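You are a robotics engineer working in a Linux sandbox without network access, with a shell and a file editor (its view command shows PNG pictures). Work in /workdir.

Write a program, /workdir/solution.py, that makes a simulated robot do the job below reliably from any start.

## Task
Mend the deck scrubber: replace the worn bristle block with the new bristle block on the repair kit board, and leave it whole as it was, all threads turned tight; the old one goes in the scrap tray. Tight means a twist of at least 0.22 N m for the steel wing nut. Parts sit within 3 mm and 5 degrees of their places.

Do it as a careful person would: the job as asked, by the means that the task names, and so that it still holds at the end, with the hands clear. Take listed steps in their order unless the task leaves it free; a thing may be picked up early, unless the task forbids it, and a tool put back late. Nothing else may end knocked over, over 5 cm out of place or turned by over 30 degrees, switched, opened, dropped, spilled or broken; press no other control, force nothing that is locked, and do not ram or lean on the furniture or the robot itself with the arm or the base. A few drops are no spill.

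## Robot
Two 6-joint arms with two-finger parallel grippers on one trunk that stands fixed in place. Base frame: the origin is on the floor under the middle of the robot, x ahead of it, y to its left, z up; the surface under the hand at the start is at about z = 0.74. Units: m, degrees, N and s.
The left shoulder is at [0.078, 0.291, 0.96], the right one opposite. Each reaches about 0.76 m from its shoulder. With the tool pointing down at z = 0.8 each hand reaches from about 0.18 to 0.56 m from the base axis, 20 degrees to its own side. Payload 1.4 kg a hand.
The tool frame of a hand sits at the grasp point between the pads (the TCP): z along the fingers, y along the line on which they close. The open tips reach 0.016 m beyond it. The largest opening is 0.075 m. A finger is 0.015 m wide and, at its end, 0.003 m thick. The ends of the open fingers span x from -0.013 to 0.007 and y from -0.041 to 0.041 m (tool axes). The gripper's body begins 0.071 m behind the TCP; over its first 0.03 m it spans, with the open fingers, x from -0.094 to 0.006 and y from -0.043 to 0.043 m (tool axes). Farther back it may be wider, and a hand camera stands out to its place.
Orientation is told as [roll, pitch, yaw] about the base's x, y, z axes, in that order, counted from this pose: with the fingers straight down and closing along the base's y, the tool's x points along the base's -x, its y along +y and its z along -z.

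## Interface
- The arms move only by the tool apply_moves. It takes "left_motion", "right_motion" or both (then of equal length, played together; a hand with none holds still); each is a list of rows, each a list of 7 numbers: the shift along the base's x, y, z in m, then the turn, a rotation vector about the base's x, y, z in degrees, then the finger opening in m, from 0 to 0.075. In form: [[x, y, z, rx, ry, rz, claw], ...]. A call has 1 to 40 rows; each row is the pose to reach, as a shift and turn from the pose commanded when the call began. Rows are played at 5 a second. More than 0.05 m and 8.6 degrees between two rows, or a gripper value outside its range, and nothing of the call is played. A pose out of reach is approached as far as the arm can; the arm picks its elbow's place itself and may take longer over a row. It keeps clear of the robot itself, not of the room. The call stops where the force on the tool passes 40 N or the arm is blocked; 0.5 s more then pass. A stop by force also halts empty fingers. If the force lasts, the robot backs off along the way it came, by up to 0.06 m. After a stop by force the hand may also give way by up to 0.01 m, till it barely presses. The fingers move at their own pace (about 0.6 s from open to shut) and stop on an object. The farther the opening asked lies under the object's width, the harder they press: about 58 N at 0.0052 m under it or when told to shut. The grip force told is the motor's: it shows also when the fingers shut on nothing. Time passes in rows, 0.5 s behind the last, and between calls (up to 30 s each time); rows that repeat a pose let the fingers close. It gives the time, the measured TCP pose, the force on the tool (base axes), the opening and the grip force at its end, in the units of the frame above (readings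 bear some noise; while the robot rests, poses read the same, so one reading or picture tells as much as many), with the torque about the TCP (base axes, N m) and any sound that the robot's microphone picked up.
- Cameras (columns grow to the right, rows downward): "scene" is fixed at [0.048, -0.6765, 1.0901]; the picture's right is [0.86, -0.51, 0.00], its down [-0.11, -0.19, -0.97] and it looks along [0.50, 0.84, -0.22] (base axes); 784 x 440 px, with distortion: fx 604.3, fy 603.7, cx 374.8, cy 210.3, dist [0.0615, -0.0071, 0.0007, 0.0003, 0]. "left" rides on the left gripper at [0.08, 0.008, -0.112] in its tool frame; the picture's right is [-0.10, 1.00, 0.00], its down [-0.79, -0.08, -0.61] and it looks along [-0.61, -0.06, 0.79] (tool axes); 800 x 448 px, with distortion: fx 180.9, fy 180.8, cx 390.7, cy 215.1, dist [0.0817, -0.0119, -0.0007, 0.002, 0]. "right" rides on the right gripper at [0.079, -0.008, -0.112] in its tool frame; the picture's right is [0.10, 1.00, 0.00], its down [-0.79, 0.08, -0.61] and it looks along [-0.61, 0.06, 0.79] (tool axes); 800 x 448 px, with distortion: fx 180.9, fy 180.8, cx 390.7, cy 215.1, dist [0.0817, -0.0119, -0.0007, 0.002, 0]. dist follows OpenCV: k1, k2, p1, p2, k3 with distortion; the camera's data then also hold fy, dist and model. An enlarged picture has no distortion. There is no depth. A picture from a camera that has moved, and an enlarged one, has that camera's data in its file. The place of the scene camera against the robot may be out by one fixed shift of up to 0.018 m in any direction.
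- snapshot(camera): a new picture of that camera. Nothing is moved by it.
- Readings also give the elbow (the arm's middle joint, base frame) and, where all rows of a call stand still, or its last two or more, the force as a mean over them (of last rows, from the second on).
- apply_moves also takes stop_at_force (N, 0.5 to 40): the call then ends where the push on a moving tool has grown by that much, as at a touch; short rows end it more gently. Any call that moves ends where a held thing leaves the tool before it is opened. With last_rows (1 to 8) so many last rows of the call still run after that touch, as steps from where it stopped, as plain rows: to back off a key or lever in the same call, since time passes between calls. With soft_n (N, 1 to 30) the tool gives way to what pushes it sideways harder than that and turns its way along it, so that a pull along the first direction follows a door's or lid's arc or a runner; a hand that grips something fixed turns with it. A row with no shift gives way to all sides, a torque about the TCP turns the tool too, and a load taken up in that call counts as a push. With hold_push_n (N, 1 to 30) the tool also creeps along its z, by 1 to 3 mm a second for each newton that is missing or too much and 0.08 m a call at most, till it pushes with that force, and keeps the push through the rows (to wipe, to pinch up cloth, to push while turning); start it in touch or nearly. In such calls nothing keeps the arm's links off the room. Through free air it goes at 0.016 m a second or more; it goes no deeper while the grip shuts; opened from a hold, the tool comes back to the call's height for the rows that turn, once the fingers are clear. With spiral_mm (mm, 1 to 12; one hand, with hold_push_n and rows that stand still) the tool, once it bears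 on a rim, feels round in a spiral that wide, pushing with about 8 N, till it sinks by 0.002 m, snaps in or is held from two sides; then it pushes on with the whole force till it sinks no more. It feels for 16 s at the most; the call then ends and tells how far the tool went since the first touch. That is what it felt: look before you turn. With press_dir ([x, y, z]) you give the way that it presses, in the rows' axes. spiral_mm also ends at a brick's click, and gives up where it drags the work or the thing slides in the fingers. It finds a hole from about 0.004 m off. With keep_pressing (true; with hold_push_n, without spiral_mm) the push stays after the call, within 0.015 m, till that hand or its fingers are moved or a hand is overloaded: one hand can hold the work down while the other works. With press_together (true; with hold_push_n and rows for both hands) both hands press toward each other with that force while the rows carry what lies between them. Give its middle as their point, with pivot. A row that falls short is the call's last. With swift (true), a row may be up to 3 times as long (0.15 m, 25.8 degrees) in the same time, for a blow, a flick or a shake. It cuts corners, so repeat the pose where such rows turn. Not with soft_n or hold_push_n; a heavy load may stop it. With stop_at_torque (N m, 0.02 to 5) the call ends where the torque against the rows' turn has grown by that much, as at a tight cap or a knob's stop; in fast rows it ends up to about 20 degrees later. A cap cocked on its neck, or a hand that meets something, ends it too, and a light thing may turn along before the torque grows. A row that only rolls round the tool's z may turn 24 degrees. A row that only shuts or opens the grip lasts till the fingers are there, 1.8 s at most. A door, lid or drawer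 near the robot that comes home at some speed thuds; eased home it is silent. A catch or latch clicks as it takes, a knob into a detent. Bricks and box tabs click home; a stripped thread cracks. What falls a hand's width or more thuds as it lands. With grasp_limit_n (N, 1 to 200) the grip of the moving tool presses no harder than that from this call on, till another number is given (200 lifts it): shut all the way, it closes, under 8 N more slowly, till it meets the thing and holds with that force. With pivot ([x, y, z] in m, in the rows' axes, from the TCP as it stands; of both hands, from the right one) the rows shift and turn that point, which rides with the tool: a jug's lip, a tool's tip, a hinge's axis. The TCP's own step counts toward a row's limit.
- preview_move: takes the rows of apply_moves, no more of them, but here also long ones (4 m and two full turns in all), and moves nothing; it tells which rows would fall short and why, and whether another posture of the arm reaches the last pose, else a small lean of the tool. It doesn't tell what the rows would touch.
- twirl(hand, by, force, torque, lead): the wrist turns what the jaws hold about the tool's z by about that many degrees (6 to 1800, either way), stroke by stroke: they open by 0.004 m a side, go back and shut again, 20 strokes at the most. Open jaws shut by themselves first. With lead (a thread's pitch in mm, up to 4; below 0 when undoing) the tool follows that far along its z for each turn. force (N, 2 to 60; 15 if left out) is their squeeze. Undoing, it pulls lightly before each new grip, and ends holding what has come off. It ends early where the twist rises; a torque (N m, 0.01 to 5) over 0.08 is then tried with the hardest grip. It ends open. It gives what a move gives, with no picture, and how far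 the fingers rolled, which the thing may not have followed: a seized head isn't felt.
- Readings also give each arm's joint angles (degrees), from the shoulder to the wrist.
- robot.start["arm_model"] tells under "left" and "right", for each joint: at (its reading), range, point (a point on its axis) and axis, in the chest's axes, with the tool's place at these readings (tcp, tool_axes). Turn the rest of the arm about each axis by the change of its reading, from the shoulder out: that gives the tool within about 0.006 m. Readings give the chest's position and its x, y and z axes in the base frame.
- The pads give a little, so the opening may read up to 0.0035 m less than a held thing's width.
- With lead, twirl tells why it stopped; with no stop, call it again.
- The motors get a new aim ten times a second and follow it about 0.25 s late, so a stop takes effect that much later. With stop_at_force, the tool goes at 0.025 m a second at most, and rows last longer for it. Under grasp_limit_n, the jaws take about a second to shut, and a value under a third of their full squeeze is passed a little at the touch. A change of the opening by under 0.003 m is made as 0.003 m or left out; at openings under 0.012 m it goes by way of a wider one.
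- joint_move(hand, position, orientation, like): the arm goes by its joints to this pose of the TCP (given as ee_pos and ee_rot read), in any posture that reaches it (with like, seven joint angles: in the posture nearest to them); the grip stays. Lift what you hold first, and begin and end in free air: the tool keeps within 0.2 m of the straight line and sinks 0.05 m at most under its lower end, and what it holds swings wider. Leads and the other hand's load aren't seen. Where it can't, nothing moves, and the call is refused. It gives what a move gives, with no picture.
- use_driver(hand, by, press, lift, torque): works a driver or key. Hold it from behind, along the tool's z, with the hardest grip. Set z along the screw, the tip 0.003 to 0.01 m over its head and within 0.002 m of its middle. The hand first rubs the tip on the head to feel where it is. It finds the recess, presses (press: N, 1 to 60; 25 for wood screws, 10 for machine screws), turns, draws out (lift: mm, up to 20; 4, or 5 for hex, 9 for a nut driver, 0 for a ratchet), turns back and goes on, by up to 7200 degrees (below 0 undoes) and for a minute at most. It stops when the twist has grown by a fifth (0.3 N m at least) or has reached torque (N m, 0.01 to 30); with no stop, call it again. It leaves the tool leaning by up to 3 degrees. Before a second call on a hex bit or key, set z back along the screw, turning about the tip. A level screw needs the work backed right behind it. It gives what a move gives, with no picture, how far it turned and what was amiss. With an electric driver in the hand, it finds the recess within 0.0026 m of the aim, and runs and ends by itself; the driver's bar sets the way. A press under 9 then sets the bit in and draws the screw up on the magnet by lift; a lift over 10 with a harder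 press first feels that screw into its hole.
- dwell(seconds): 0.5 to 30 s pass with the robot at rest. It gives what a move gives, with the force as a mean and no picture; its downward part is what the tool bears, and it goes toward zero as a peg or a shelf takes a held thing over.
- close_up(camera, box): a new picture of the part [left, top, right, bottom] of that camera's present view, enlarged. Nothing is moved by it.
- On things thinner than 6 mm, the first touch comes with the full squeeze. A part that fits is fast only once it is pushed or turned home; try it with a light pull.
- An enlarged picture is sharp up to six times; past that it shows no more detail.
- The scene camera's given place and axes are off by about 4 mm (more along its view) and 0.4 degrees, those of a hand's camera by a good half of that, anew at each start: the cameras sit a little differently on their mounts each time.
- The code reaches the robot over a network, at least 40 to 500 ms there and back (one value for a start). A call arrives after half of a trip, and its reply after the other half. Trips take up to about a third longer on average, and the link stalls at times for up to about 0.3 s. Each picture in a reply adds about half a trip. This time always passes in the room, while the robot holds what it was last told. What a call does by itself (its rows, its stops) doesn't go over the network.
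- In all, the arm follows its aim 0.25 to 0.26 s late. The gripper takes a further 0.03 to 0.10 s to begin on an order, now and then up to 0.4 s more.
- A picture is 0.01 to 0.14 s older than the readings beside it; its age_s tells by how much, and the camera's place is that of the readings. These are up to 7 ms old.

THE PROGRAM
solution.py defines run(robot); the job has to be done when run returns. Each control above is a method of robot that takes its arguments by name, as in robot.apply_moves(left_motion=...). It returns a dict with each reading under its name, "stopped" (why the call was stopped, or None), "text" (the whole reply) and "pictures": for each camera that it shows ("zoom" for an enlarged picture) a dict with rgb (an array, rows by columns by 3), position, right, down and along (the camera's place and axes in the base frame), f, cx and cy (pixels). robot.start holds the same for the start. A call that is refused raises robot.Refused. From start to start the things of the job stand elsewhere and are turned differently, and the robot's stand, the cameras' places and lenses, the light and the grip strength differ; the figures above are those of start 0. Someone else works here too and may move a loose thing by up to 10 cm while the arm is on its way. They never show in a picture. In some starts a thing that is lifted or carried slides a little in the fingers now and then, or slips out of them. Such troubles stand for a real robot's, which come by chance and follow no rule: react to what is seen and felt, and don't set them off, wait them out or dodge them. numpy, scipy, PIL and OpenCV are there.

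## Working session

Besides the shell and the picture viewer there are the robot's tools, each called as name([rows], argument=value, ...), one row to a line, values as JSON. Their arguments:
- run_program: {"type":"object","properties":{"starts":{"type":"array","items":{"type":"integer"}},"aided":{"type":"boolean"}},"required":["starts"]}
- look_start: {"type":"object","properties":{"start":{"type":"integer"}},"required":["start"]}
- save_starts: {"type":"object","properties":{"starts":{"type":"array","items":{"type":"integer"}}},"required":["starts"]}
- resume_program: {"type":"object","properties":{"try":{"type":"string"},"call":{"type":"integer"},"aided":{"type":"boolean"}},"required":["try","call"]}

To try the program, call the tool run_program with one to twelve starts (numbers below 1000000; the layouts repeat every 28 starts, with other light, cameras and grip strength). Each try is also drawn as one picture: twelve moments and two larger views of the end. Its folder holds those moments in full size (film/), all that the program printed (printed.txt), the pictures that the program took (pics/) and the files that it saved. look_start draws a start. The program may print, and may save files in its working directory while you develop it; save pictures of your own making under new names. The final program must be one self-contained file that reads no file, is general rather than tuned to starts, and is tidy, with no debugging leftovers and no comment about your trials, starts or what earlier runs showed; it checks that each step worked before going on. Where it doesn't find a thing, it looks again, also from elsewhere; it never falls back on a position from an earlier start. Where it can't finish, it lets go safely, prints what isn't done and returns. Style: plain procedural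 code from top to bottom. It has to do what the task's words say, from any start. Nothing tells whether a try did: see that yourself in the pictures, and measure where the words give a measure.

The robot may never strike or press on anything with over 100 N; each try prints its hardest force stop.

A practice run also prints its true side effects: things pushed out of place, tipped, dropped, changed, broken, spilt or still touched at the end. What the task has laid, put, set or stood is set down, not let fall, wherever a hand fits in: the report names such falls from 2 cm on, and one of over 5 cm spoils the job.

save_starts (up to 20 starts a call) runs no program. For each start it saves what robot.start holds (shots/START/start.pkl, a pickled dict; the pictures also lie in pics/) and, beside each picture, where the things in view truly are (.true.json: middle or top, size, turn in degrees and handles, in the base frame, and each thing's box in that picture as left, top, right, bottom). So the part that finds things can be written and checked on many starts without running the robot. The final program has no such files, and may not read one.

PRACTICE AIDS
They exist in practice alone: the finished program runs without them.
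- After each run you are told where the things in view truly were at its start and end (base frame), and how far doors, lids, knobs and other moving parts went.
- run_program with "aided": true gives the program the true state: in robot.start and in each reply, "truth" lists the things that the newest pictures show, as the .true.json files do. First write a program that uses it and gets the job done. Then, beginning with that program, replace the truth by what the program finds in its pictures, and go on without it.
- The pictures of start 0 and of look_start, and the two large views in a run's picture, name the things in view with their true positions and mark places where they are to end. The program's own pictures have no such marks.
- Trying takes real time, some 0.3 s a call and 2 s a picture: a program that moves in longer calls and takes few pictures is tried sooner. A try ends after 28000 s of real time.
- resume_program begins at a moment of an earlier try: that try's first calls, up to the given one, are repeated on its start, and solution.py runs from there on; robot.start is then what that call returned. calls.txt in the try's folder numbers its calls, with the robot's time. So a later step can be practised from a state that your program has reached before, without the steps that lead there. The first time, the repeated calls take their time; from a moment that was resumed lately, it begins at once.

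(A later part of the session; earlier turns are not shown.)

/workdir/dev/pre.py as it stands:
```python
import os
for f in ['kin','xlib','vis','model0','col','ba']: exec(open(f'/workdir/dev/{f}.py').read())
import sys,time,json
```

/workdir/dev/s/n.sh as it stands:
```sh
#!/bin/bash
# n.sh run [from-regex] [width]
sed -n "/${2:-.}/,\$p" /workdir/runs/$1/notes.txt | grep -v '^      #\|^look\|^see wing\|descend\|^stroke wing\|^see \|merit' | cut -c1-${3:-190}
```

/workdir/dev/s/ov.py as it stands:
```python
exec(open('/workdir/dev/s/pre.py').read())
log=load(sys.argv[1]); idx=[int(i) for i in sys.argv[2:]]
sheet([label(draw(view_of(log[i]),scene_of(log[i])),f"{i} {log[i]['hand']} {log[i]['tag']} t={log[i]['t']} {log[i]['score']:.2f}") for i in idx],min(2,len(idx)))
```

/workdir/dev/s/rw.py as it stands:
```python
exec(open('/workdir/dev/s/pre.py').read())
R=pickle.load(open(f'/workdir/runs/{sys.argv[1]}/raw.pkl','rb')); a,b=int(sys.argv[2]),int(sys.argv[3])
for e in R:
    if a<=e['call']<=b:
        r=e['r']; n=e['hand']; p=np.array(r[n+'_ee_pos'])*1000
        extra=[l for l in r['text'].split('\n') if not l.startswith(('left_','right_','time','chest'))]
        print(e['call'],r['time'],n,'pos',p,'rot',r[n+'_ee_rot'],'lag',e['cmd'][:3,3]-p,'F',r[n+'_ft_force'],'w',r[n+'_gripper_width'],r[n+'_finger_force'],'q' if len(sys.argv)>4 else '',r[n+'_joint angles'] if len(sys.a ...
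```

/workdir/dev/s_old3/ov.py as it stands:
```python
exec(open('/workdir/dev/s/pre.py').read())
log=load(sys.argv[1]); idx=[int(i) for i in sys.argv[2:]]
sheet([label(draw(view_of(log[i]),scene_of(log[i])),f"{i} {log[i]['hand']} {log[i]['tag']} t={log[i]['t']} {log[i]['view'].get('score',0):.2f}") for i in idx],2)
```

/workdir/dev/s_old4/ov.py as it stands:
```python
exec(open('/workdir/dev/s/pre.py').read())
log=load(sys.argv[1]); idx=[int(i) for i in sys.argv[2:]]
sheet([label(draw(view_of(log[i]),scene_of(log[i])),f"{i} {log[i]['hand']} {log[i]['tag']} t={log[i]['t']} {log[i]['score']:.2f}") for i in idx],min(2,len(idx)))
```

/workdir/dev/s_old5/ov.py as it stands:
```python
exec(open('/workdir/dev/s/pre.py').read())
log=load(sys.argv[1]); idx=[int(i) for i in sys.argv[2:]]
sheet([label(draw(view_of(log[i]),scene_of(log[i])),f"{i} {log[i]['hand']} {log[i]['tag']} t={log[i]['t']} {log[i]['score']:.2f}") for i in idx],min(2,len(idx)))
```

```bash
cd /workdir/dev/s; sed -n '/TROUBLE the clamp bar slipped/,$p' /workdir/runs/037_start17/notes.txt | cut -c1-170 | head -70; cat /workdir/runs/037_start17/calls.txt | sed -n '268,276p' | cut -c1-200
```

```text
TROUBLE the clamp bar slipped out of the fingers 442.9
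CHECKPOINT trouble272 call 272 t 442.9
look left [ 0.66  0.03 -0.47 -0.27  0.15 -0.3 ] [0.53 0.52 0.53] 506
      #88 c277 t447
see clamp bar [-60.72 -29.36  21.22  -0.3   11.75   5.75] 0.79
      #89 c277 t447
look left [-2.15  0.2   1.47  0.25  0.07  0.16] [0.4  0.39 0.4  0.4  0.42 0.4  0.31 0.22 0.29 0.29] 510
      #90 c280 t453
see clamp bar [-65.67 -30.65  19.61  -1.23   7.89   6.2 ] 0.78
      #91 c280 t453
look left [ 2.68  0.49 -1.45  0.13 -0.42 -0.31] [0.35 0.32 0.2  0.49] 553
      #92 c282 t456
see clamp bar [-66.22 -38.19  20.19  -1.54  24.29   5.7 ] 0.62
      #93 c282 t456
   descend [-0.33 -0.59 -0.45]
MISSED t 460.5 tip [-66.4  -38.19  24.37] yaw -84.2 lag [ 0.37  0.58 -2.37] F [-0.33  5.65  1.6 ] w 0.0 41.3  
look left [ 0.1  -0.39 -0.19  0.15 -0.21  0.14] [0.5  0.49 0.35] 563
      #94 c289 t464
see clamp bar [-63.82 -44.13  13.16  -1.62   8.43   5.91] 0.71
      #95 c289 t464
   descend [ 0.21 -0.03 -0.78]
MISSED t 468.4 tip [-63.8  -43.43  17.19] yaw -84.04 lag [ 0.03 -0.29 -2.65] F [-0.14 -0.43  1.7 ] w 0.0 41.2  
look left [-1.69  0.22 -0.42  0.02 -0.15 -0.18] [0.35 0.49 0.31] 584
      #96 c296 t471
see clamp bar [-70.42 -51.05  17.76   0.82  12.61   3.79] 0.41
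      #97 c296 t471
TROUBLE the clamp bar is not where it was 471.4
CHECKPOINT trouble296 call 296 t 471.4
look left [ 0.67 -0.69  1.38 -0.38  0.57 -0.01] [0.53 0.54 0.53] 498
      #98 c300 t475
see clamp bar [-65.66 -46.42  15.25   0.64  11.8    3.43] 0.66
      #99 c300 t475
look left [-0.23 -0.17 -0.46  0.53 -0.04 -0.02] [0.37 0.39 0.44 0.36 0.38 0.38 0.27 0.29 0.26 0.3 ] 584
      #100 c303 t482
see clamp bar [-72.07 -41.42  13.8   -0.59  24.19   3.66] 0.61
      #101 c303 t482
look left [ 1.8   0.94 -1.9  -0.05 -0.29  0.15] [0.3  0.32 0.23 0.51] 606
      #102 c305 t484
see clamp bar [-72.45 -46.56  11.81  -0.36  28.     3.7 ] 0.52
      #103 c305 t484
TROUBLE the clamp bar is not where it was 484.4
CHECKPOINT trouble305 call 305 t 484.4
look left [-1.33 -0.53  2.06 -0.61  0.23 -0.17] [0.48 0.53 0.52] 505
      #104 c309 t488
see clamp bar [-66.27 -39.32  14.96   0.51  11.34   3.41] 0.71
      #105 c309 t488
look left [ 0.09 -0.23 -0.67  0.35 -0.06  0.03] [0.38 0.44 0.4  0.45 0.41 0.46 0.25 0.19 0.27 0.32] 576
      #106 c312 t494
see clamp bar [-72.45 -34.09  12.62  -0.88  23.31   3.57] 0.61
      #107 c312 t494
look left [ 4.83 -2.45  0.4   0.55  3.34  0.24] [0.3  0.29 0.34 0.38 0.28 0.34 0.2  0.16 0.21 0.24] 589
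      #108 c314 t497
TROUBLE the left hand has lost sight of the holder 497.0
CHECKPOINT trouble314 call 314 t 497.0
holder left [444.5    7.19 749.  ] 44.0 0.53
look left [-0.49 -0.88  1.24 -0.23  0.59 -0.5 ] [0.48 0.52 0.49] 583
      #109 c317 t501
look left [-2.87  1.77 -2.85 -0.5  -0.69 -0.16] [0.52 0.52 0.41] 528
      #110 c320 t505
see clamp bar [-72.8  -39.66  13.89  -2.23  23.24   3.26] 0.63
      #111 c320 t505
look left [ 0.98 -0.84 -0.5   0.39 -0.32  0.12] [0.34 0.52 0.33] 594
      #112 c322 t507
see clamp bar [-73.26 -35.1   11.62  -2.37  26.96   3.46] 0.53
      #113 c322 t507
TROUBLE the clamp bar is not where it was 506.6
CHECKPOINT trouble322 call 322 t 506.6
GIVEN UP the clamp bar is not where it was
268 439.1 s close_up
269 439.7 s close_up
270 440.9 s apply_moves
271 440.9 s close_up
272 442.9 s apply_moves
273 444.1 s apply_moves
274 445.1 s apply_moves
275 446.1 s apply_moves
276 446.9 s apply_moves
```

```bash
cd /workdir/dev/s; python3 ov.py 037_start17 89 91 93 95; grep -i -A12 'truly\|true' /workdir/runs/037_start17/printed.txt | head -30
```

```text
(no output)
```

View /tmp/m.png

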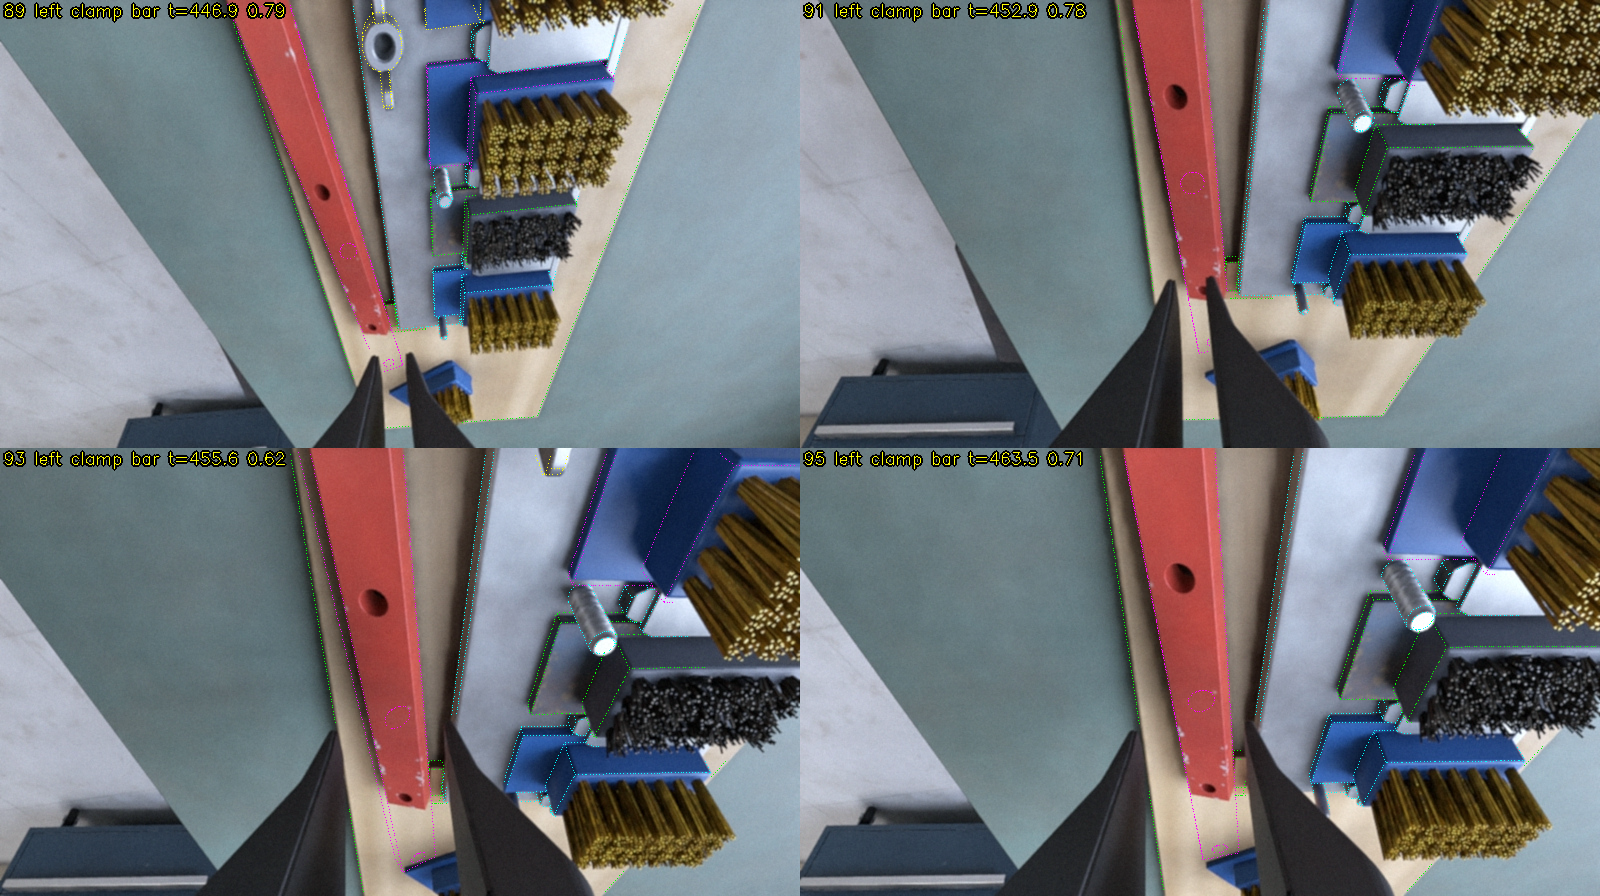

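```bash
cd /workdir/dev/s; ./n.sh 037_start21 '===== fit_new_block' 180 | head -90; cd /workdir/runs; for d in 037_*; do echo $d $(stat -c %y $d/solution.py | cut -c12-19) $(stat -c %y $d/log.pkl | cut -c12-19) $(wc -l < $d/calls.txt) $(grep -c close_up $d/calls.txt); done
```

```text
===== fit_new_block 457.0
plan -90 20 0.0
   held new block [-0.35  0.96  3.52 -2.57 -0.66  0.61] all [-0.35  0.96  3.52 -2.57 -0.66  0.61] w 59.4 at [  85.71 -273.94    7.17] 0.66
   held new block [  0.54  -0.63 -14.78 -10.41  -2.89   3.19] all [  0.37  -0.32 -11.22 -12.98  -3.53   3.81] w 57.4 at [  87.36 -272.51   11.21] 0.42
   held new block [  1.21  -1.52 -12.41 -11.67  -4.08   4.2 ] all [  1.02  -1.09  -8.8  -14.24  -4.71   4.84] w 57.4 at [  76.06 -268.51   13.14] 0.32
   held new block [  0.78  -1.03 -15.8   -0.78  -0.1    0.64] all [  0.63  -0.76 -12.21  -3.35  -0.75   1.25] w 57.4 at [  61.63 -261.43    9.62] 0.41
   held new block [  0.81  -1.01 -15.61  -1.19  -0.26   0.64] all [  0.66  -0.74 -12.02  -3.76  -0.92   1.26] w 57.4 at [  48.35 -257.37    9.36] 0.4
   held new block [  0.9   -0.76 -15.03  -1.72  -1.34   1.16] all [  0.73  -0.45 -11.45  -4.29  -1.98   1.79] w 57.4 at [  36.02 -249.4    11.16] 0.41
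   held new block [  0.61  -0.58 -15.35  -8.39  -2.54   3.17] all [  0.45  -0.3  -11.79 -10.97  -3.17   3.79] w 57.4 at [  22.42 -245.22   11.76] 0.43
   held new block [  0.64  -1.05 -15.39  -9.13  -2.32   2.99] all [  0.48  -0.77 -11.81 -11.71  -2.97   3.6 ] w 57.4 at [  10.71 -237.3    11.49] 0.4
   held new block [  0.4   -0.21 -17.67   0.48   0.58   0.39] all [  0.26  -0.03 -14.13  -2.09  -0.08   1.  ] w 57.4 at [  -3.02 -231.04    9.32] 0.39
   held new block [  0.16   0.29 -19.15   6.09   2.88  -1.24] all [  0.04   0.4  -15.63   3.52   2.22  -0.65] w 57.4 at [ -15.73 -220.32    9.9 ] 0.37
   held new block [ -0.3   -1.39 -19.83   1.89   1.16   0.18] all [ -0.41  -1.32 -16.24  -0.69   0.51   0.78] w 57.4 at [ -26.31 -215.98    8.15] 0.43
   held new block [-0.02  3.09  0.02 -0.93 -0.89  0.33] all [ -0.47   1.77 -16.25  -1.6   -0.39   1.12] w 57.4 at [ -36.54 -203.55   28.69] 0.64
lowered [5.5] t 506.7 tip [ -28.68 -208.34   37.72] yaw -91.26 lag [-0.    0.95 -5.06] F [-3.75 -0.9   5.5 ] w 57.4 57.3  
   set down new block [ -38.13 -205.63    6.03   -0.28   -0.32   -0.17]
plan 0 20 None
   held new block [0.48 0.22 0.63 0.43 0.53 0.19] all [0.48 0.22 0.63 0.43 0.53 0.19] w 32.0 at [ -34.88 -209.58    1.03] 0.69
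   held new block [ 0.14 -0.16  0.52 -0.29 -0.84 -0.26] all [ 0.62  0.06  1.15  0.14 -0.32 -0.07] w 32.0 at [ -34.36 -210.2    23.38] 0.71
   held new block [ 0.04  0.02 -0.04  0.03 -0.01  0.03] all [ 0.66  0.07  1.11  0.16 -0.33 -0.04] w 32.0 at [ -33.04 -209.17   28.29] 0.72
   held new block [ 0.03 -0.01  0.07 -0.   -0.16 -0.02] all [ 0.68  0.06  1.19  0.16 -0.49 -0.06] w 32.0 at [ -54.4  -210.46   26.85] 0.7
   held new block [ 0.03 -0.    0.   -0.03 -0.04 -0.02] all [ 0.72  0.06  1.19  0.13 -0.53 -0.08] w 32.0 at [ -53.68 -189.2    28.45] 0.69
   held new block [-0.08  0.02  0.14  0.01 -0.04  0.01] all [ 0.64  0.08  1.32  0.13 -0.58 -0.07] w 32.0 at [ -53.5  -148.7    27.75] 0.7
   held new block [ 0.08 -0.03 -0.27  0.07  0.2   0.  ] all [ 0.72  0.06  1.05  0.2  -0.37 -0.06] w 32.0 at [ -52.2  -125.     27.94] 0.68
   held new block [  0.43  -0.55 -14.    -1.39  -0.99  -1.34] all [  1.24  -0.45 -12.95  -1.18  -1.36  -1.41] w 29.7 at [-53.64 -77.06  13.11] 0.73
   held new block [  1.84  -0.69 -11.    -4.04   0.4    0.52] all [  3.32  -1.41 -23.89  -5.22  -0.9   -0.94] w 29.7 at [-53.16 -27.73  16.34] 0.53
TROUBLE the new block has slid in the fingers 536.2
CHECKPOINT trouble374 call 374 t 536.2
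   held new block [-1.92  0.3  -1.74  3.22 -0.13  0.03] all [  1.42  -1.24 -25.68  -2.    -1.06  -0.88] w 29.7 at [-55.91 -79.44  24.16] 0.7
   held new block [ 0.34  0.07  0.52  0.34 -1.29  0.07] all [  1.75  -1.16 -25.16  -1.67  -2.34  -0.78] w 29.7 at [ -55.06 -129.46   27.41] 0.73
   held new block [-0.2  -0.01 -0.   -0.06  0.55 -0.01] all [  1.55  -1.17 -25.17  -1.72  -1.79  -0.79] w 29.7 at [ -55.85 -180.84   26.99] 0.74
   held new block [ 0.04  0.04 -0.12  0.08  0.05  0.04] all [  1.6   -1.14 -25.29  -1.65  -1.73  -0.75] w 29.7 at [ -37.95 -204.44   29.31] 0.71
lowered [0.9, 5.7, 9.1] t 549.0 tip [ -28.5  -203.95   41.13] yaw 0.27 lag [ 1.19  0.13 -5.56] F [2.62 0.85 9.1 ] w 29.7 56.9  
   set down new block [ -37.   -204.01    0.54    0.05   -0.19    0.11]
plan 90 20 0.0
plan 0 25 None
   held new block [-0.65  0.35  0.44  0.68 -0.24  0.42] all [-0.65  0.35  0.44  0.68 -0.24  0.42] w 32.0 at [ -35.45 -204.78    1.91] 0.7
   held new block [-0.06 -0.23  0.7  -0.33 -0.74 -0.36] all [-0.71  0.11  1.13  0.35 -0.98  0.06] w 32.0 at [ -35.95 -205.33   24.32] 0.7
   held new block [-0.01  0.    0.04 -0.03 -0.04 -0.02] all [-0.72  0.11  1.17  0.33 -1.02  0.04] w 32.0 at [ -54.5  -204.68   24.04] 0.7
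   held new block [ 0.   -0.01 -0.13 -0.05  0.17 -0.  ] all [-0.71  0.1   1.03  0.27 -0.85  0.03] w 32.0 at [ -52.99 -148.25   27.01] 0.68
   held new block [ 0.15 -0.01 -0.04  0.02 -0.2  -0.04] all [-0.56  0.09  1.    0.3  -1.05 -0.01] w 32.0 at [ -53.31 -123.95   27.37] 0.67
   held new block [ 0.01  0.02 -0.28  0.1   0.35  0.01] all [-0.55  0.11  0.72  0.4  -0.71  0.01] w 32.0 at [-53.84 -75.51  25.93] 0.68
   held new block [-0.43 -0.23 -2.21 -0.79  0.96 -0.5 ] all [-0.95 -0.11 -1.5  -0.39  0.25 -0.5 ] w 32.0 at [-54.83 -28.11  24.81] 0.66
   held new block [-0.32 -0.04 -0.59 -0.1   1.17 -0.06] all [-1.27 -0.15 -2.08 -0.48  1.42 -0.56] w 32.0 at [-45.48 -24.79  20.03] 0.67
   held new block [ 0.11  0.01 -0.01  0.1  -0.13  0.05] all [-1.16 -0.14 -2.1  -0.39  1.29 -0.52] w 32.0 at [-28.47 -31.03  14.33] 0.63
slide -20 t 598.2 tip [-10.77 -26.94  30.58] yaw 0.09 lag [ 1.56  0.17 -1.6 ] F [-4.33 -5.08 -0.8 ] w 32.3 18.1  
slide -10 t 599.4 tip [ -4.56 -29.53  28.79] yaw 0.39 lag [ 5.17  2.71 -0.25] F [ 2.82  4.09 -0.7 ] w 32.3 18.4  
slide 0 t 600.5 tip [  5.54 -29.93  28.26] yaw 0.43 lag [5.06 3.06 0.19] F [-8.73 -5.36 -2.8 ] w 32.3 17.4  
slide 15 t 601.9 tip [ 20.92 -29.09  28.08] yaw 0.44 lag [4.7  2.25 0.46] F [-7.42 -4.76 -1.4 ] w 32.3 17.7  
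slide 30 t 603.3 tip [ 35.84 -28.67  27.91] yaw 0.36 lag [4.79 1.8  0.62] F [-8.02 -4.56 -1.8 ] w 32.3 17.5  
home t 604.7 tip [ 49.19 -28.19  28.17] yaw 0.38 lag [5.4  1.35 0.37] F [-5.02 -4.57 -0.7 ] w 32.3 17.7  
   held new block [ 1.05  0.07  1.7   0.27 -1.98  0.12] all [-0.07 -0.07 -0.42 -0.12 -0.69 -0.39] w 32.3 at [ 36.32 -28.28  12.51] 0.59
TROUBLE the right hand has lost sight of the holder 608.7
CHECKPOINT trouble452 call 452 t 608.7
holder right [612.54 163.43 749.  ] -6.0 0.55
holder right [497.72  40.   749.  ] 4.0 0.44
home t 627.1 tip [ 29.72 -42.02   8.91] yaw 1.65 lag [23.43 11.85 13.81] F [ 1.81  1.99 -2.  ] w 32.3 14.8  
TROUBLE the right hand has lost sight of the holder 627.1
CHECKPOINT trouble466 call 466 t 627.1
lowered [8.9] t 629.7 tip [ 54.03 -25.89  32.24] yaw 0.07 lag [ 0.51 -3.18 -8.34] F [-0.09  2.    8.9 ] w 32.3 17.0  
holder right [593.31 153.6  749.  ] -6.0 0.51
holder right [494.42  37.33 749.  ] 4.0 0.45
MISSED t 649.0 tip [ 48.56 -30.04  31.13] yaw -0.91 lag [ 3.27  6.3  -1.71] F [4.11 2.49 1.7 ] w 30.0 16.0  
home t 659.4 tip [ 53.78 -32.43  30.31] yaw -0.11 lag [ 0.54  0.35 -6.28] F [-2.8 -1.2  6.5] w 32.3 16.6  
   held new block [-1.55 -0.38  3.67 -0.38 -1.51 -2.2 ] all [-0.82  3.93  4.12  0.57 -1.53 -2.06] w 32.3 at [ 43.99 -24.48  20.43] 0.35
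TROUBLE the new block is not home 665.2
CHECKPOINT trouble494 call 494 t 665.2
home t 675.4 tip [ 53.53 -32.94  31.42] yaw 0.24 lag [ 2.64  2.37 -7.25] F [-7.71 -3.89  7.5 ] w 31.4 16.0  
TROUBLE the right hand has lost sight of the holder 675.4
CHECKPOINT trouble503 call 503 t 675.4
lowered [9.0] t 677.5 tip [ 53.41 -32.8   31.34] yaw 0.24 lag [ 2.79  2.31 -7.49] F [-2.1 -2.2  9. ] w 31.4 16.1  
GIVEN UP the right hand has lost sight of the holder
037_start12 04:02:14 04:45:22 736 150
037_start14 03:59:53 04:35:41 616 135
037_start15 04:02:09 04:44:15 724 153
037_start17 03:59:54 04:23:31 323 60
037_start19 03:59:46 06:23:32 3492 453
037_start20 04:00:49 04:53:56 886 176
037_start21 04:01:04 04:31:51 506 125
037_start24 03:59:55 04:48:31 844 175
037_start3 04:02:22 04:35:03 567 123
037_start4 04:01:05 04:46:09 744 152
037_start5 04:02:20 04:46:36 702 140
037_start6 04:01:04 04:47:09 704 142
```

```bash
cd /workdir/dev/s; sed -n '/^home t 604/,/^home t 627/p' /workdir/runs/037_start21/notes.txt | cut -c1-170 | head -50; echo; sed -n '/^home t/,/===== put_bar/p' /workdir/runs/037_start12/notes.txt | cut -c1-170 | head -70
```

```text
home t 604.7 tip [ 49.19 -28.19  28.17] yaw 0.38 lag [5.4  1.35 0.37] F [-5.02 -4.57 -0.7 ] w 32.3 17.7  
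look right [-3.95  0.16  0.4  -0.18  0.38  0.37] [0.33 0.5  0.45] 867
      #155 c448 t605
see new block [ 36.32 -28.28  12.51  -0.34  -1.24   0.29] 0.59
      #156 c449 t605
   held new block [ 1.05  0.07  1.7   0.27 -1.98  0.12] all [-0.07 -0.07 -0.42 -0.12 -0.69 -0.39] w 32.3 at [ 36.32 -28.28  12.51] 0.59
look right [ -0.73 -13.87   0.18   1.16  -0.54   0.48] [0.22 0.24 0.26 0.22 0.25 0.19 0.26 0.21 0.27 0.21] 743
      #157 c452 t609
TROUBLE the right hand has lost sight of the holder 608.7
CHECKPOINT trouble452 call 452 t 608.7
holder right [612.54 163.43 749.  ] -6.0 0.55
look right [ 55.01   0.27 -67.     9.49   4.1    1.94] [0.24 0.31 0.23 0.32 0.31 0.32 0.24 0.35 0.32 0.3 ] 313
      #158 c454 t612
holder right [497.72  40.   749.  ] 4.0 0.44
look right [  1.64 -13.63  10.83   0.15   0.59   3.61] [0.37 0.68 0.67] 393
      #159 c456 t615
look right [-0.57 -0.25 -0.65  0.66 -0.69  0.28] [0.5 0.5 0.5] 777
      #160 c459 t619
see new block [ 36.26 -28.5   11.63  -0.34  -1.32   0.1 ] 0.55
      #161 c459 t619
look right [-3.71 -2.84 -7.2  -0.76  0.68  0.24] [0.19 0.42 0.47] 828
      #162 c461 t621
see new block [ 36.46 -28.5   11.4   -0.46  -1.35   0.29] 0.61
      #163 c461 t621
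   descend [-0.01 -0.5  -0.46]
home t 627.1 tip [ 29.72 -42.02   8.91] yaw 1.65 lag [23.43 11.85 13.81] F [ 1.81  1.99 -2.  ] w 32.3 14.8  

home t 594.5 tip [ 47.1  -28.82  26.24] yaw -0.31 lag [ 5.83  1.81 -0.08] F [-11.97  -6.86   1.  ] w 32.5 17.8  
look right [-2.91  1.57 -0.63  0.03 -0.64  0.29] [0.37 0.48 0.48] 886
      #134 c417 t594
see new block [ 36.65 -27.09  12.76   0.87  -4.58   0.85] 0.71
      #135 c418 t594
   held new block [ 1.6   0.4   2.25  1.24 -5.41  0.75] all [ 1.37  0.19  2.54  1.05 -5.02  0.99] w 32.5 at [ 36.65 -27.09  12.76] 0.71
look right [ 12.78 -19.93  -4.85   4.47   6.1    1.65] [0.16 0.15 0.14 0.17 0.14 0.18 0.16 0.09 0.21 0.18] 746
      #136 c421 t599
TROUBLE the right hand has lost sight of the holder 599.0
CHECKPOINT trouble421 call 421 t 599.0
holder right [416.53  12.47 749.  ] 4.0 0.27
look right [-33.02 -26.85  31.93   2.35  -5.53   1.53] [0.24 0.62 0.62] 554
      #137 c423 t602
look right [10.48 -5.13 -8.88 -3.13  5.87 -0.45] [0.15 0.19 0.16 0.17 0.18 0.19 0.14 0.2  0.21 0.15] 743
      #138 c426 t606
TROUBLE the right hand has lost sight of the holder 606.1
CHECKPOINT trouble426 call 426 t 606.1
holder right [494.11  73.05 749.  ] 2.0 0.64
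look right [ 6.54 13.45 11.44 -2.6   3.29 -2.65] [0.42 0.66 0.41] 496
      #139 c428 t610
look right [-2.72  5.07 -2.    0.    1.71  0.38] [0.16 0.51 0.51] 806
      #140 c431 t614
see new block [ 35.94 -27.06  12.87   0.52  -4.6    0.34] 0.7
      #141 c431 t614
look right [-0.32  2.08 -0.78 -0.16  0.52  0.22] [0.5 0.5 0.5] 852
      #142 c433 t616
see new block [ 36.17 -27.03  12.94   0.31  -4.56   0.14] 0.62
      #143 c433 t616
   descend [0.19 0.94 0.15]
home t 622.2 tip [ 44.72 -29.8   26.09] yaw 0.03 lag [ 6.85  0.57 -3.22] F [-4.37  0.58  6.7 ] w 32.5 15.5  
look right [-0.11  1.68  1.8  -0.45 -0.1   0.13] [0.48 0.47 0.28] 868
      #144 c438 t622
see new block [ 36.4  -28.39  11.61  -0.02  -1.49  -0.08] 0.65
      #145 c439 t622
   held new block [ 0.89 -1.1  -2.06  0.56 -2.53 -0.32] all [ 1.01  0.03 -0.82  0.48 -2.35 -0.14] w 32.5 at [ 36.4  -28.39  11.61] 0.65
look right [ 1.19 -3.59 -1.69 -0.12  0.21 -0.41] [0.25 0.51 0.51] 764
      #146 c442 t626
see new block [ 35.4  -28.18  11.25  -0.25  -1.7   -0.01] 0.63
      #147 c442 t626
CHECKPOINT fit_new_block call 442 t 626.5
===== put_bar_back 626.5
```

```bash
cd /workdir/dev/s; python3 rw.py 037_start21 444 467 q | cut -c1-330; python3 ov.py 037_start21 155 157 160 162
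```

```text
444 600.5 right pos [478.6   8.9 787.8] rot [-1.8, -20.9, 2.8] lag [5.04 3.09 0.19] F [-8.7, -5.4, -2.8] w 0.0323 17.4 q [38.0, 58.4, 0.0, 61.2, 44.1, 103.4, 33.6] right joints allow a turn about the tool's z of: [80.0, -150.0]
445 601.9 right pos [493.6   9.9 787.6] rot [-1.8, -21.1, 2.8] lag [4.69 2.28 0.46] F [-7.4, -4.8, -1.4] w 0.0323 17.7 q [37.2, 61.9, 0.0, 54.5, 47.0, 103.2, 32.8] right joints allow a turn about the tool's z of: [80.0, -150.0]
446 603.3 right pos [508.1  10.5 787.5] rot [-1.8, -21.1, 2.7] lag [4.78 1.82 0.62] F [-8.0, -4.6, -1.8] w 0.0323 17.5 q [36.3, 66.0, 0.0, 46.4, 50.8, 103.0, 31.9] right joints allow a turn about the tool's z of: [80.0, -150.0]
447 604.7 right pos [521.   11.  787.8] rot [-1.7, -21.1, 2.7] lag [5.39 1.38 0.37] F [-5.0, -4.6, -0.7] w 0.0323 17.7 q [35.5, 70.8, 0.0, 36.8, 55.3, 102.7, 31.2] right joints allow a turn about the tool's z of: [80.0, -150.0]
450 606.9 right pos [523.8  11.8 788.4] rot [-1.1, -21.6, 2.3] lag [ 2.59  0.58 -0.23] F [2.0, 2.5, -0.8] w 0.0416 0.1 q [35.3, 70.8, 0.0, 36.9, 54.5, 102.4, 31.2] right joints allow a turn about the tool's z of: [80.0, -150.0]
451 608.7 right pos [520.1  11.2 848.7] rot [-1.5, -21.3, 2.7] lag [ 0.62  0.01 -0.8 ] F [1.2, 1.9, -1.6] w 0.0416 0.0 q [35.5, 74.2, 0.0, 16.2, 72.3, 102.7, 31.2] right joints allow a turn about the tool's z of: [80.0, 0.0]
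453 612.3 right pos [ 406.5 -105.3  985.9] rot [-0.5, -6.3, 0.6] lag [ 0.45 -0.35  1.99] F [-4.9, -1.7, -3.1] w 0.0416 0.0 q [27.8, 33.7, 0.0, 58.6, 82.4, 93.3, 27.1] right joints allow a turn about the tool's z of: [90.0, -150.0]
455 615.2 right pos [347.8 -29.6 988.7] rot [-1.0, -6.0, 1.2] lag [ 0.88 -0.57 -0.74] F [-5.5, -5.3, -3.6] w 0.0416 0.1 q [41.1, 33.2, 0.0, 58.7, 84.1, 94.6, 39.8] right joints allow a turn about the tool's z of: [70.0, -160.0]
457 618.4 right pos [514.5   9.2 842.5] rot [-2.7, -21.3, 2.7] lag [5.03 1.1  3.19] F [7.7, 5.3, -0.7] w 0.0416 0.0 q [36.0, 68.6, 0.0, 28.9, 66.0, 103.8, 31.8] right joints allow a turn about the tool's z of: [80.0, -10.0]
458 619.2 right pos [517.8  11.7 845.9] rot [-2.0, -22.2, 2.5] lag [ 1.77 -1.37 -2.  ] F [4.6, 3.0, 1.1] w 0.0416 0.0 q [36.0, 68.2, 0.0, 29.1, 65.0, 103.8, 31.8] right joints allow a turn about the tool's z of: [80.0, -10.0]
460 620.7 right pos [518.4   9.8 810.2] rot [-2.4, -21.7, 2.3] lag [ 2.21  0.94 -2.27] F [-6.2, -4.4, -0.1] w 0.0416 0.2 q [35.9, 68.7, 0.0, 36.0, 58.2, 103.9, 31.9] right joints allow a turn about the tool's z of: [80.0, -150.0]
462 622.8 right pos [524.8  15.2 800.9] rot [-1.9, -22.5, 2.2] lag [ 1.43 -0.78 -1.36] F [7.5, 5.9, -0.6] w 0.0416 0.1 q [35.9, 71.5, 0.0, 32.7, 57.8, 103.9, 31.9] right joints allow a turn about the tool's z of: [80.0, -20.0]
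463 624.0 right pos [524.7  14.3 790.8] rot [-2.0, -22.3, 2.2] lag [ 1.48 -0.95 -1.9 ] F [2.2, 2.5, 1.0] w 0.0416 0.1 q [35.8, 71.7, 0.0, 34.6, 55.9, 103.9, 31.9] right joints allow a turn about the tool's z of: [80.0, -150.0]
464 626.1 right pos [524.6  13.1 790.5] rot [-2.6, -22.5, 2.3] lag [ 1.58  0.25 -1.6 ] F [0.9, 0.5, 0.0] w 0.0323 14.0 q [35.9, 71.6, 0.0, 34.8, 55.9, 104.4, 31.9] right joints allow a turn about the tool's z of: [80.0, -150.0]
465 627.1 right pos [510.3   0.8 775. ] rot [-5.5, -16.2, 3.0] lag [23.37 11.96 13.81] F [1.8, 2.0, -2.0] w 0.0323 14.8 q [35.4, 81.6, 0.0, 17.6, 70.0, 103.2, 31.8] right joints allow a turn about the tool's z of: [10.0, 0.0]
467 629.7 right pos [533.1  15.9 795.6] rot [-1.3, -22.0, 1.8] lag [ 0.53 -3.17 -8.34] F [-0.1, 2.0, 8.9] w 0.0323 17.0 q [35.2, 79.4, 0.0, 17.8, 64.8, 103.1, 31.7] right joints allow a turn about the tool's z of: [80.0, 0.0]
```

View /tmp/m.png

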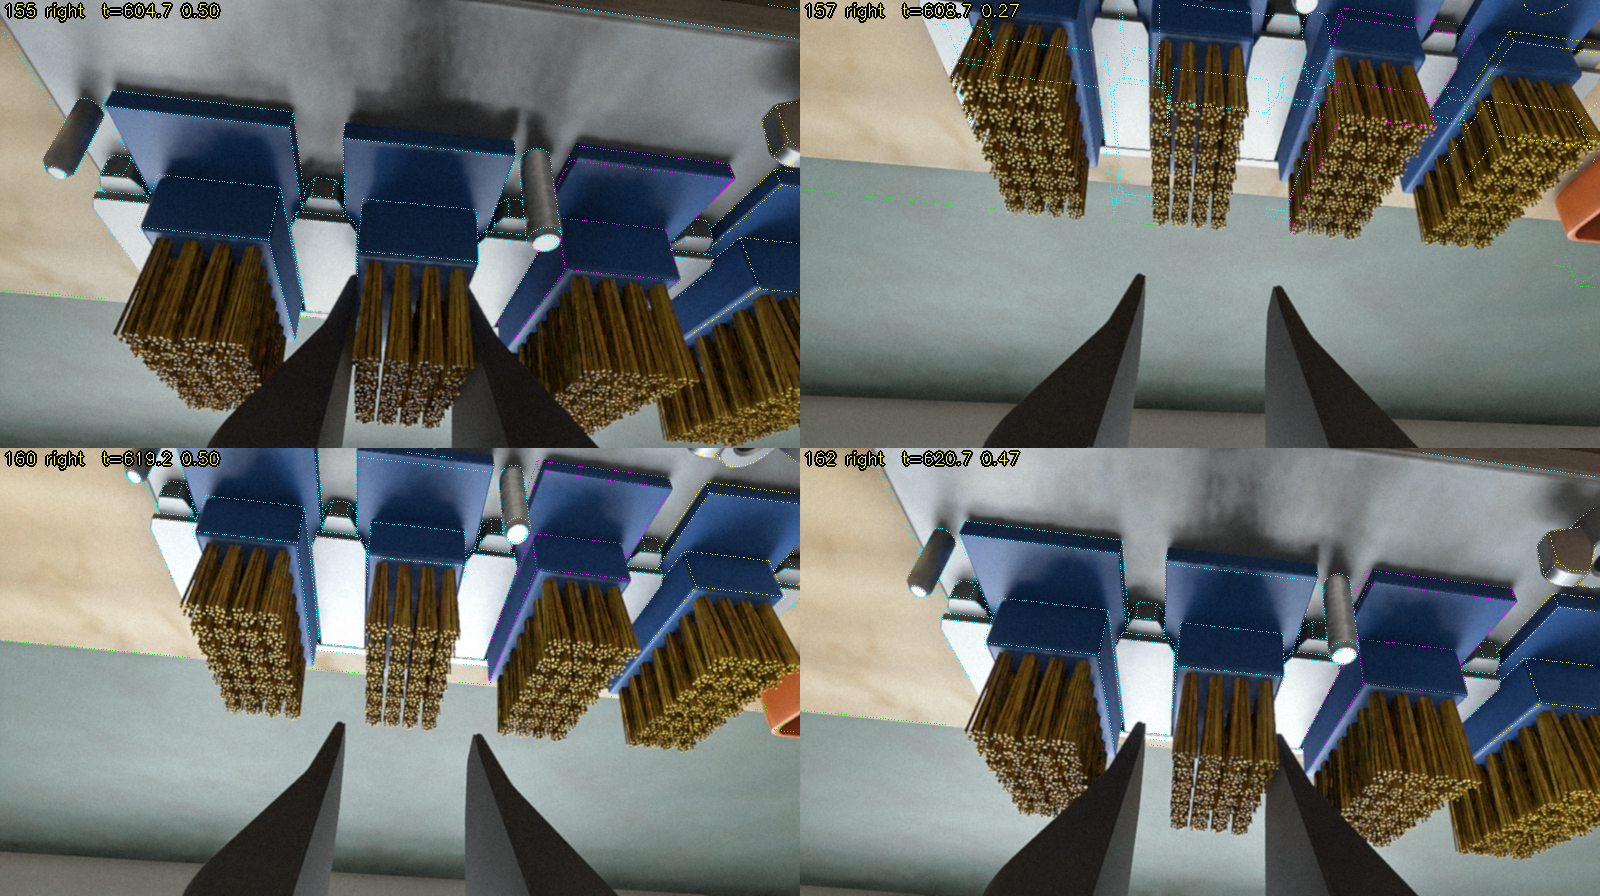

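```bash
cd /workdir/dev/s; ./n.sh 037_start24 '===== fit_new_block' 200 | grep -v 'held\|^slide\|^guide\|hole' | head -60; grep -B2 -A3 '^tray' /workdir/runs/037_start4/notes.txt | cut -c1-150 | head -40; grep -h '^tray' /workdir/runs/037*/notes.txt
```

```text
===== fit_new_block 524.1
plan 0 30 None
BLOCKED [  5.86  -6.44 -27.65   0.83   3.21  -0.32] time: 537.3 left_ee_pos: [0.2825, 0.3248, 0.9736] left_ee_rot: [-0.7, -7.7, 1.6] left_ft_force: [-1.4, 0.0, -0.9] left_moment: [0.04, -0.03, 0.07] l
TROUBLE the right hand does not get where it has to go 538.1
CHECKPOINT trouble354 call 354 t 538.1
plan 0 20 None
BLOCKED [  9.95  -6.03 -16.58   0.85   0.16  -0.39] time: 549.0 left_ee_pos: [0.2826, 0.3248, 0.9736] left_ee_rot: [-0.7, -7.7, 1.6] left_ft_force: [-0.5, -0.7, -0.6] left_moment: [0.07, -0.03, 0.05] 
TROUBLE the right hand does not get where it has to go 549.8
CHECKPOINT trouble362 call 362 t 549.8
plan 0 20 None
MISSED t 565.1 tip [  -9.36 -197.96   35.7 ] yaw -105.0 lag [  4.36  -1.6  -27.35] F [-10.36   4.65  35.7 ] w 47.4 0.2  
plan 0 20 None
plan 90 20 -30.0
lowered [1.7, 3.3, 7.4, 10.9] t 600.9 tip [ -32.38 -210.54   15.2 ] yaw 60.34 lag [13.64 -5.22 -6.74] F [ 6.08 -3.19 10.9 ] w 59.2 51.2  
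   set down new block [ -38.86 -203.78   -1.14    1.01   -0.58  -29.97]
plan 0 20 None
home t 651.4 tip [ 44.98 -28.3   26.93] yaw 0.49 lag [20.27 -4.49  0.45] F [-14.     0.41   2.5 ] w 32.5 17.6  
TROUBLE the new block is not home 655.5
CHECKPOINT trouble469 call 469 t 655.5
home t 664.7 tip [ 41.32 -25.1   23.14] yaw 0.47 lag [17.29 -2.16 -0.25] F [-10.18  -0.15   0.  ] w 32.5 14.8  
CHECKPOINT fit_new_block call 482 t 668.6
===== put_bar_back 668.6
bar end [-37.57  -9.08   8.87  -2.08 -14.52  20.72] t 725.2 tip [-76.92  99.98   1.25] yaw -69.69 lag [ 1.94  0.44 -2.3 ] F [1.48 4.5  6.6 ] w 23.2 19.7  
CHECKPOINT put_bar_back call 565 t 752.0
===== put_nut_back 752.0
CHECKPOINT nut_on call 614 t 795.3
MISSED t 807.1 tip [ -6.37 -10.72  54.55] yaw 83.05 lag [12.68 -6.51 -8.09] F [-8.09  2.16  7.8 ] w 12.7 0.0  
MISSED t 854.8 tip [ -7.31 -11.12  52.92] yaw 82.84 lag [14.14 -5.15 -8.4 ] F [-7.45  2.1   9.2 ] w 13.3 0.1  
MISSED t 903.2 tip [ -7.09 -11.99  51.74] yaw 82.75 lag [14.84 -4.05 -8.4 ] F [-8.15  1.67  9.  ] w 13.0 0.1  
MISSED t 909.3 tip [ -6.66 -12.72  51.71] yaw 82.85 lag [14.66 -3.21 -7.58] F [-7.58  1.25  9.4 ] w 13.0 0.1  
MISSED t 936.2 tip [ -5.98 -11.3   51.98] yaw 83.08 lag [13.49 -5.59 -8.34] F [-6.26  2.75  9.6 ] w 13.0 0.1  
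MISSED t 1003.8 tip [ -5.72 -11.79  50.58] yaw 81.4 lag [12.87 -5.25 -8.07] F [-7.22  0.62 10.2 ] w 13.0 0.0  
MISSED t 1051.0 tip [ -6.26 -12.58  49.52] yaw 82.99 lag [14.01 -4.23 -7.45] F [-7.6   2.81  9.5 ] w 12.7 0.0  
MISSED t 1077.6 tip [ -6.97 -12.41  49.28] yaw 82.3 lag [14.92 -4.12 -7.98] F [-7.81  2.73  9.4 ] w 12.7 0.0  
stroke STALL wing_grip from 82.88 turned -2166.72 level [ 0.82 -1.22 29.88] t 1122.0 59:59/0.08/2.8 57:58/0.27/2.8 54:56/0.37/3.1 52:54/0.32/3.1 49:51/0.40/3.1 47:49/0.41/3.1 44:47/0.42/3.1 42:45/0.46
stroke hub_grip from 44.34 turned -2205.26 level [-0.13 -0.01 29.5 ] t 1148.4 21:21/0.06/15.8 18:20/0.31/15.8 16:18/0.53/15.8 13:16/0.56/15.8 11:14/0.59/15.8 8:11/0.63/15.8 6:9/0.66/15.8 3:7/0.74/15.8
stroke STALL wing_grip from 12.76 turned -2236.84 level [ 0.65  0.39 29.  ] t 1162.6 12:12/0.15/3.1 9:11/0.38/3.1 7:9/0.54/3.4 4:8/0.55/3.7 2:5/0.57/4.0 -1:3/0.70/4.3
stroke STALL wing_grip from 12.76 turned -2236.84 level [ 0.65  0.39 29.  ] t 1169.8 2:4/-0.49/4.3 4:6/-0.40/3.7 7:8/-0.32/3.4 9:10/-0.21/3.1 12:11/-0.07/3.1 14:13/0.16/3.1 17:14/0.34/3.1 19:16/0.48/3
stroke STALL wing_grip from 12.76 turned -2236.84 level [ 0.65  0.39 29.  ] t 1176.4 19:17/-0.33/3.4 17:15/-0.12/3.1 12:12/0.13/3.1 10:11/0.38/3.1 7:9/0.47/3.4 5:8/0.59/3.7 2:5/0.65/3.7 -0:3/0.61/4.3
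TIGHT angle 3.03 turned -2246.57 level [ 0.65  0.39 28.96]
CHECKPOINT put_nut_back call 842 t 1179.0
CHECKPOINT take_bar_off call 265 t 471.1
===== scrap_worn_block 471.1
tray [ 33. 237.   0.   0.   0.   3.] 0.16
      #85 c269 t476
tray [-49. 361.   0.   0.   0.  57.] 0.02
      #86 c272 t479
tray [ 33. 237.   0.   0.   0.   0.] 0.13
      #87 c275 t482
TROUBLE the scrap tray is nowhere to be seen 481.8
CHECKPOINT trouble275 call 275 t 481.8
tray [-25. 377.   0.   0.   0.  72.] 0.01
      #88 c278 t484
tray [-89. 337.   0.   0.   0.  81.] 0.0
      #89 c281 t487
tray [ 33. 237.   0.   0.   0.   0.] 0.69
      #90 c284 t490
look left [ 0.08 -0.65  0.57 -0.05  0.5  -0.18] [0.43 0.43 0.44 0.42 0.43 0.43 0.22 0.24 0.22 0.19] 954
      #91 c287 t496
tray [ 23. 233.   0.   0.   0.  -3.] 0.65
tray [ 27. 239.   0.   0.   0.   3.] 0.69
tray [ 23. 239.   0.   0.   0.   3.] 0.71
tray [ 33. 237.   0.   0.   0.   3.] 0.81
tray [ 25. 237.   0.   0.   0.   0.] 0.83
tray [ 33. 245.   0.   0.   0.  -3.] 0.66
tray [ 31. 237.   0.   0.   0.   0.] 0.76
tray [ 33. 237.   0.   0.   0.   3.] 0.16
tray [-49. 361.   0.   0.   0.  57.] 0.02
tray [ 33. 237.   0.   0.   0.   0.] 0.13
tray [-25. 377.   0.   0.   0.  72.] 0.01
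tray [-89. 337.   0.   0.   0.  81.] 0.0
tray [ 33. 237.   0.   0.   0.   0.] 0.69
tray [ 27. 239.   0.   0.   0.   0.] 0.82
tray [ 23. 237.   0.   0.   0.  -3.] 0.83
```

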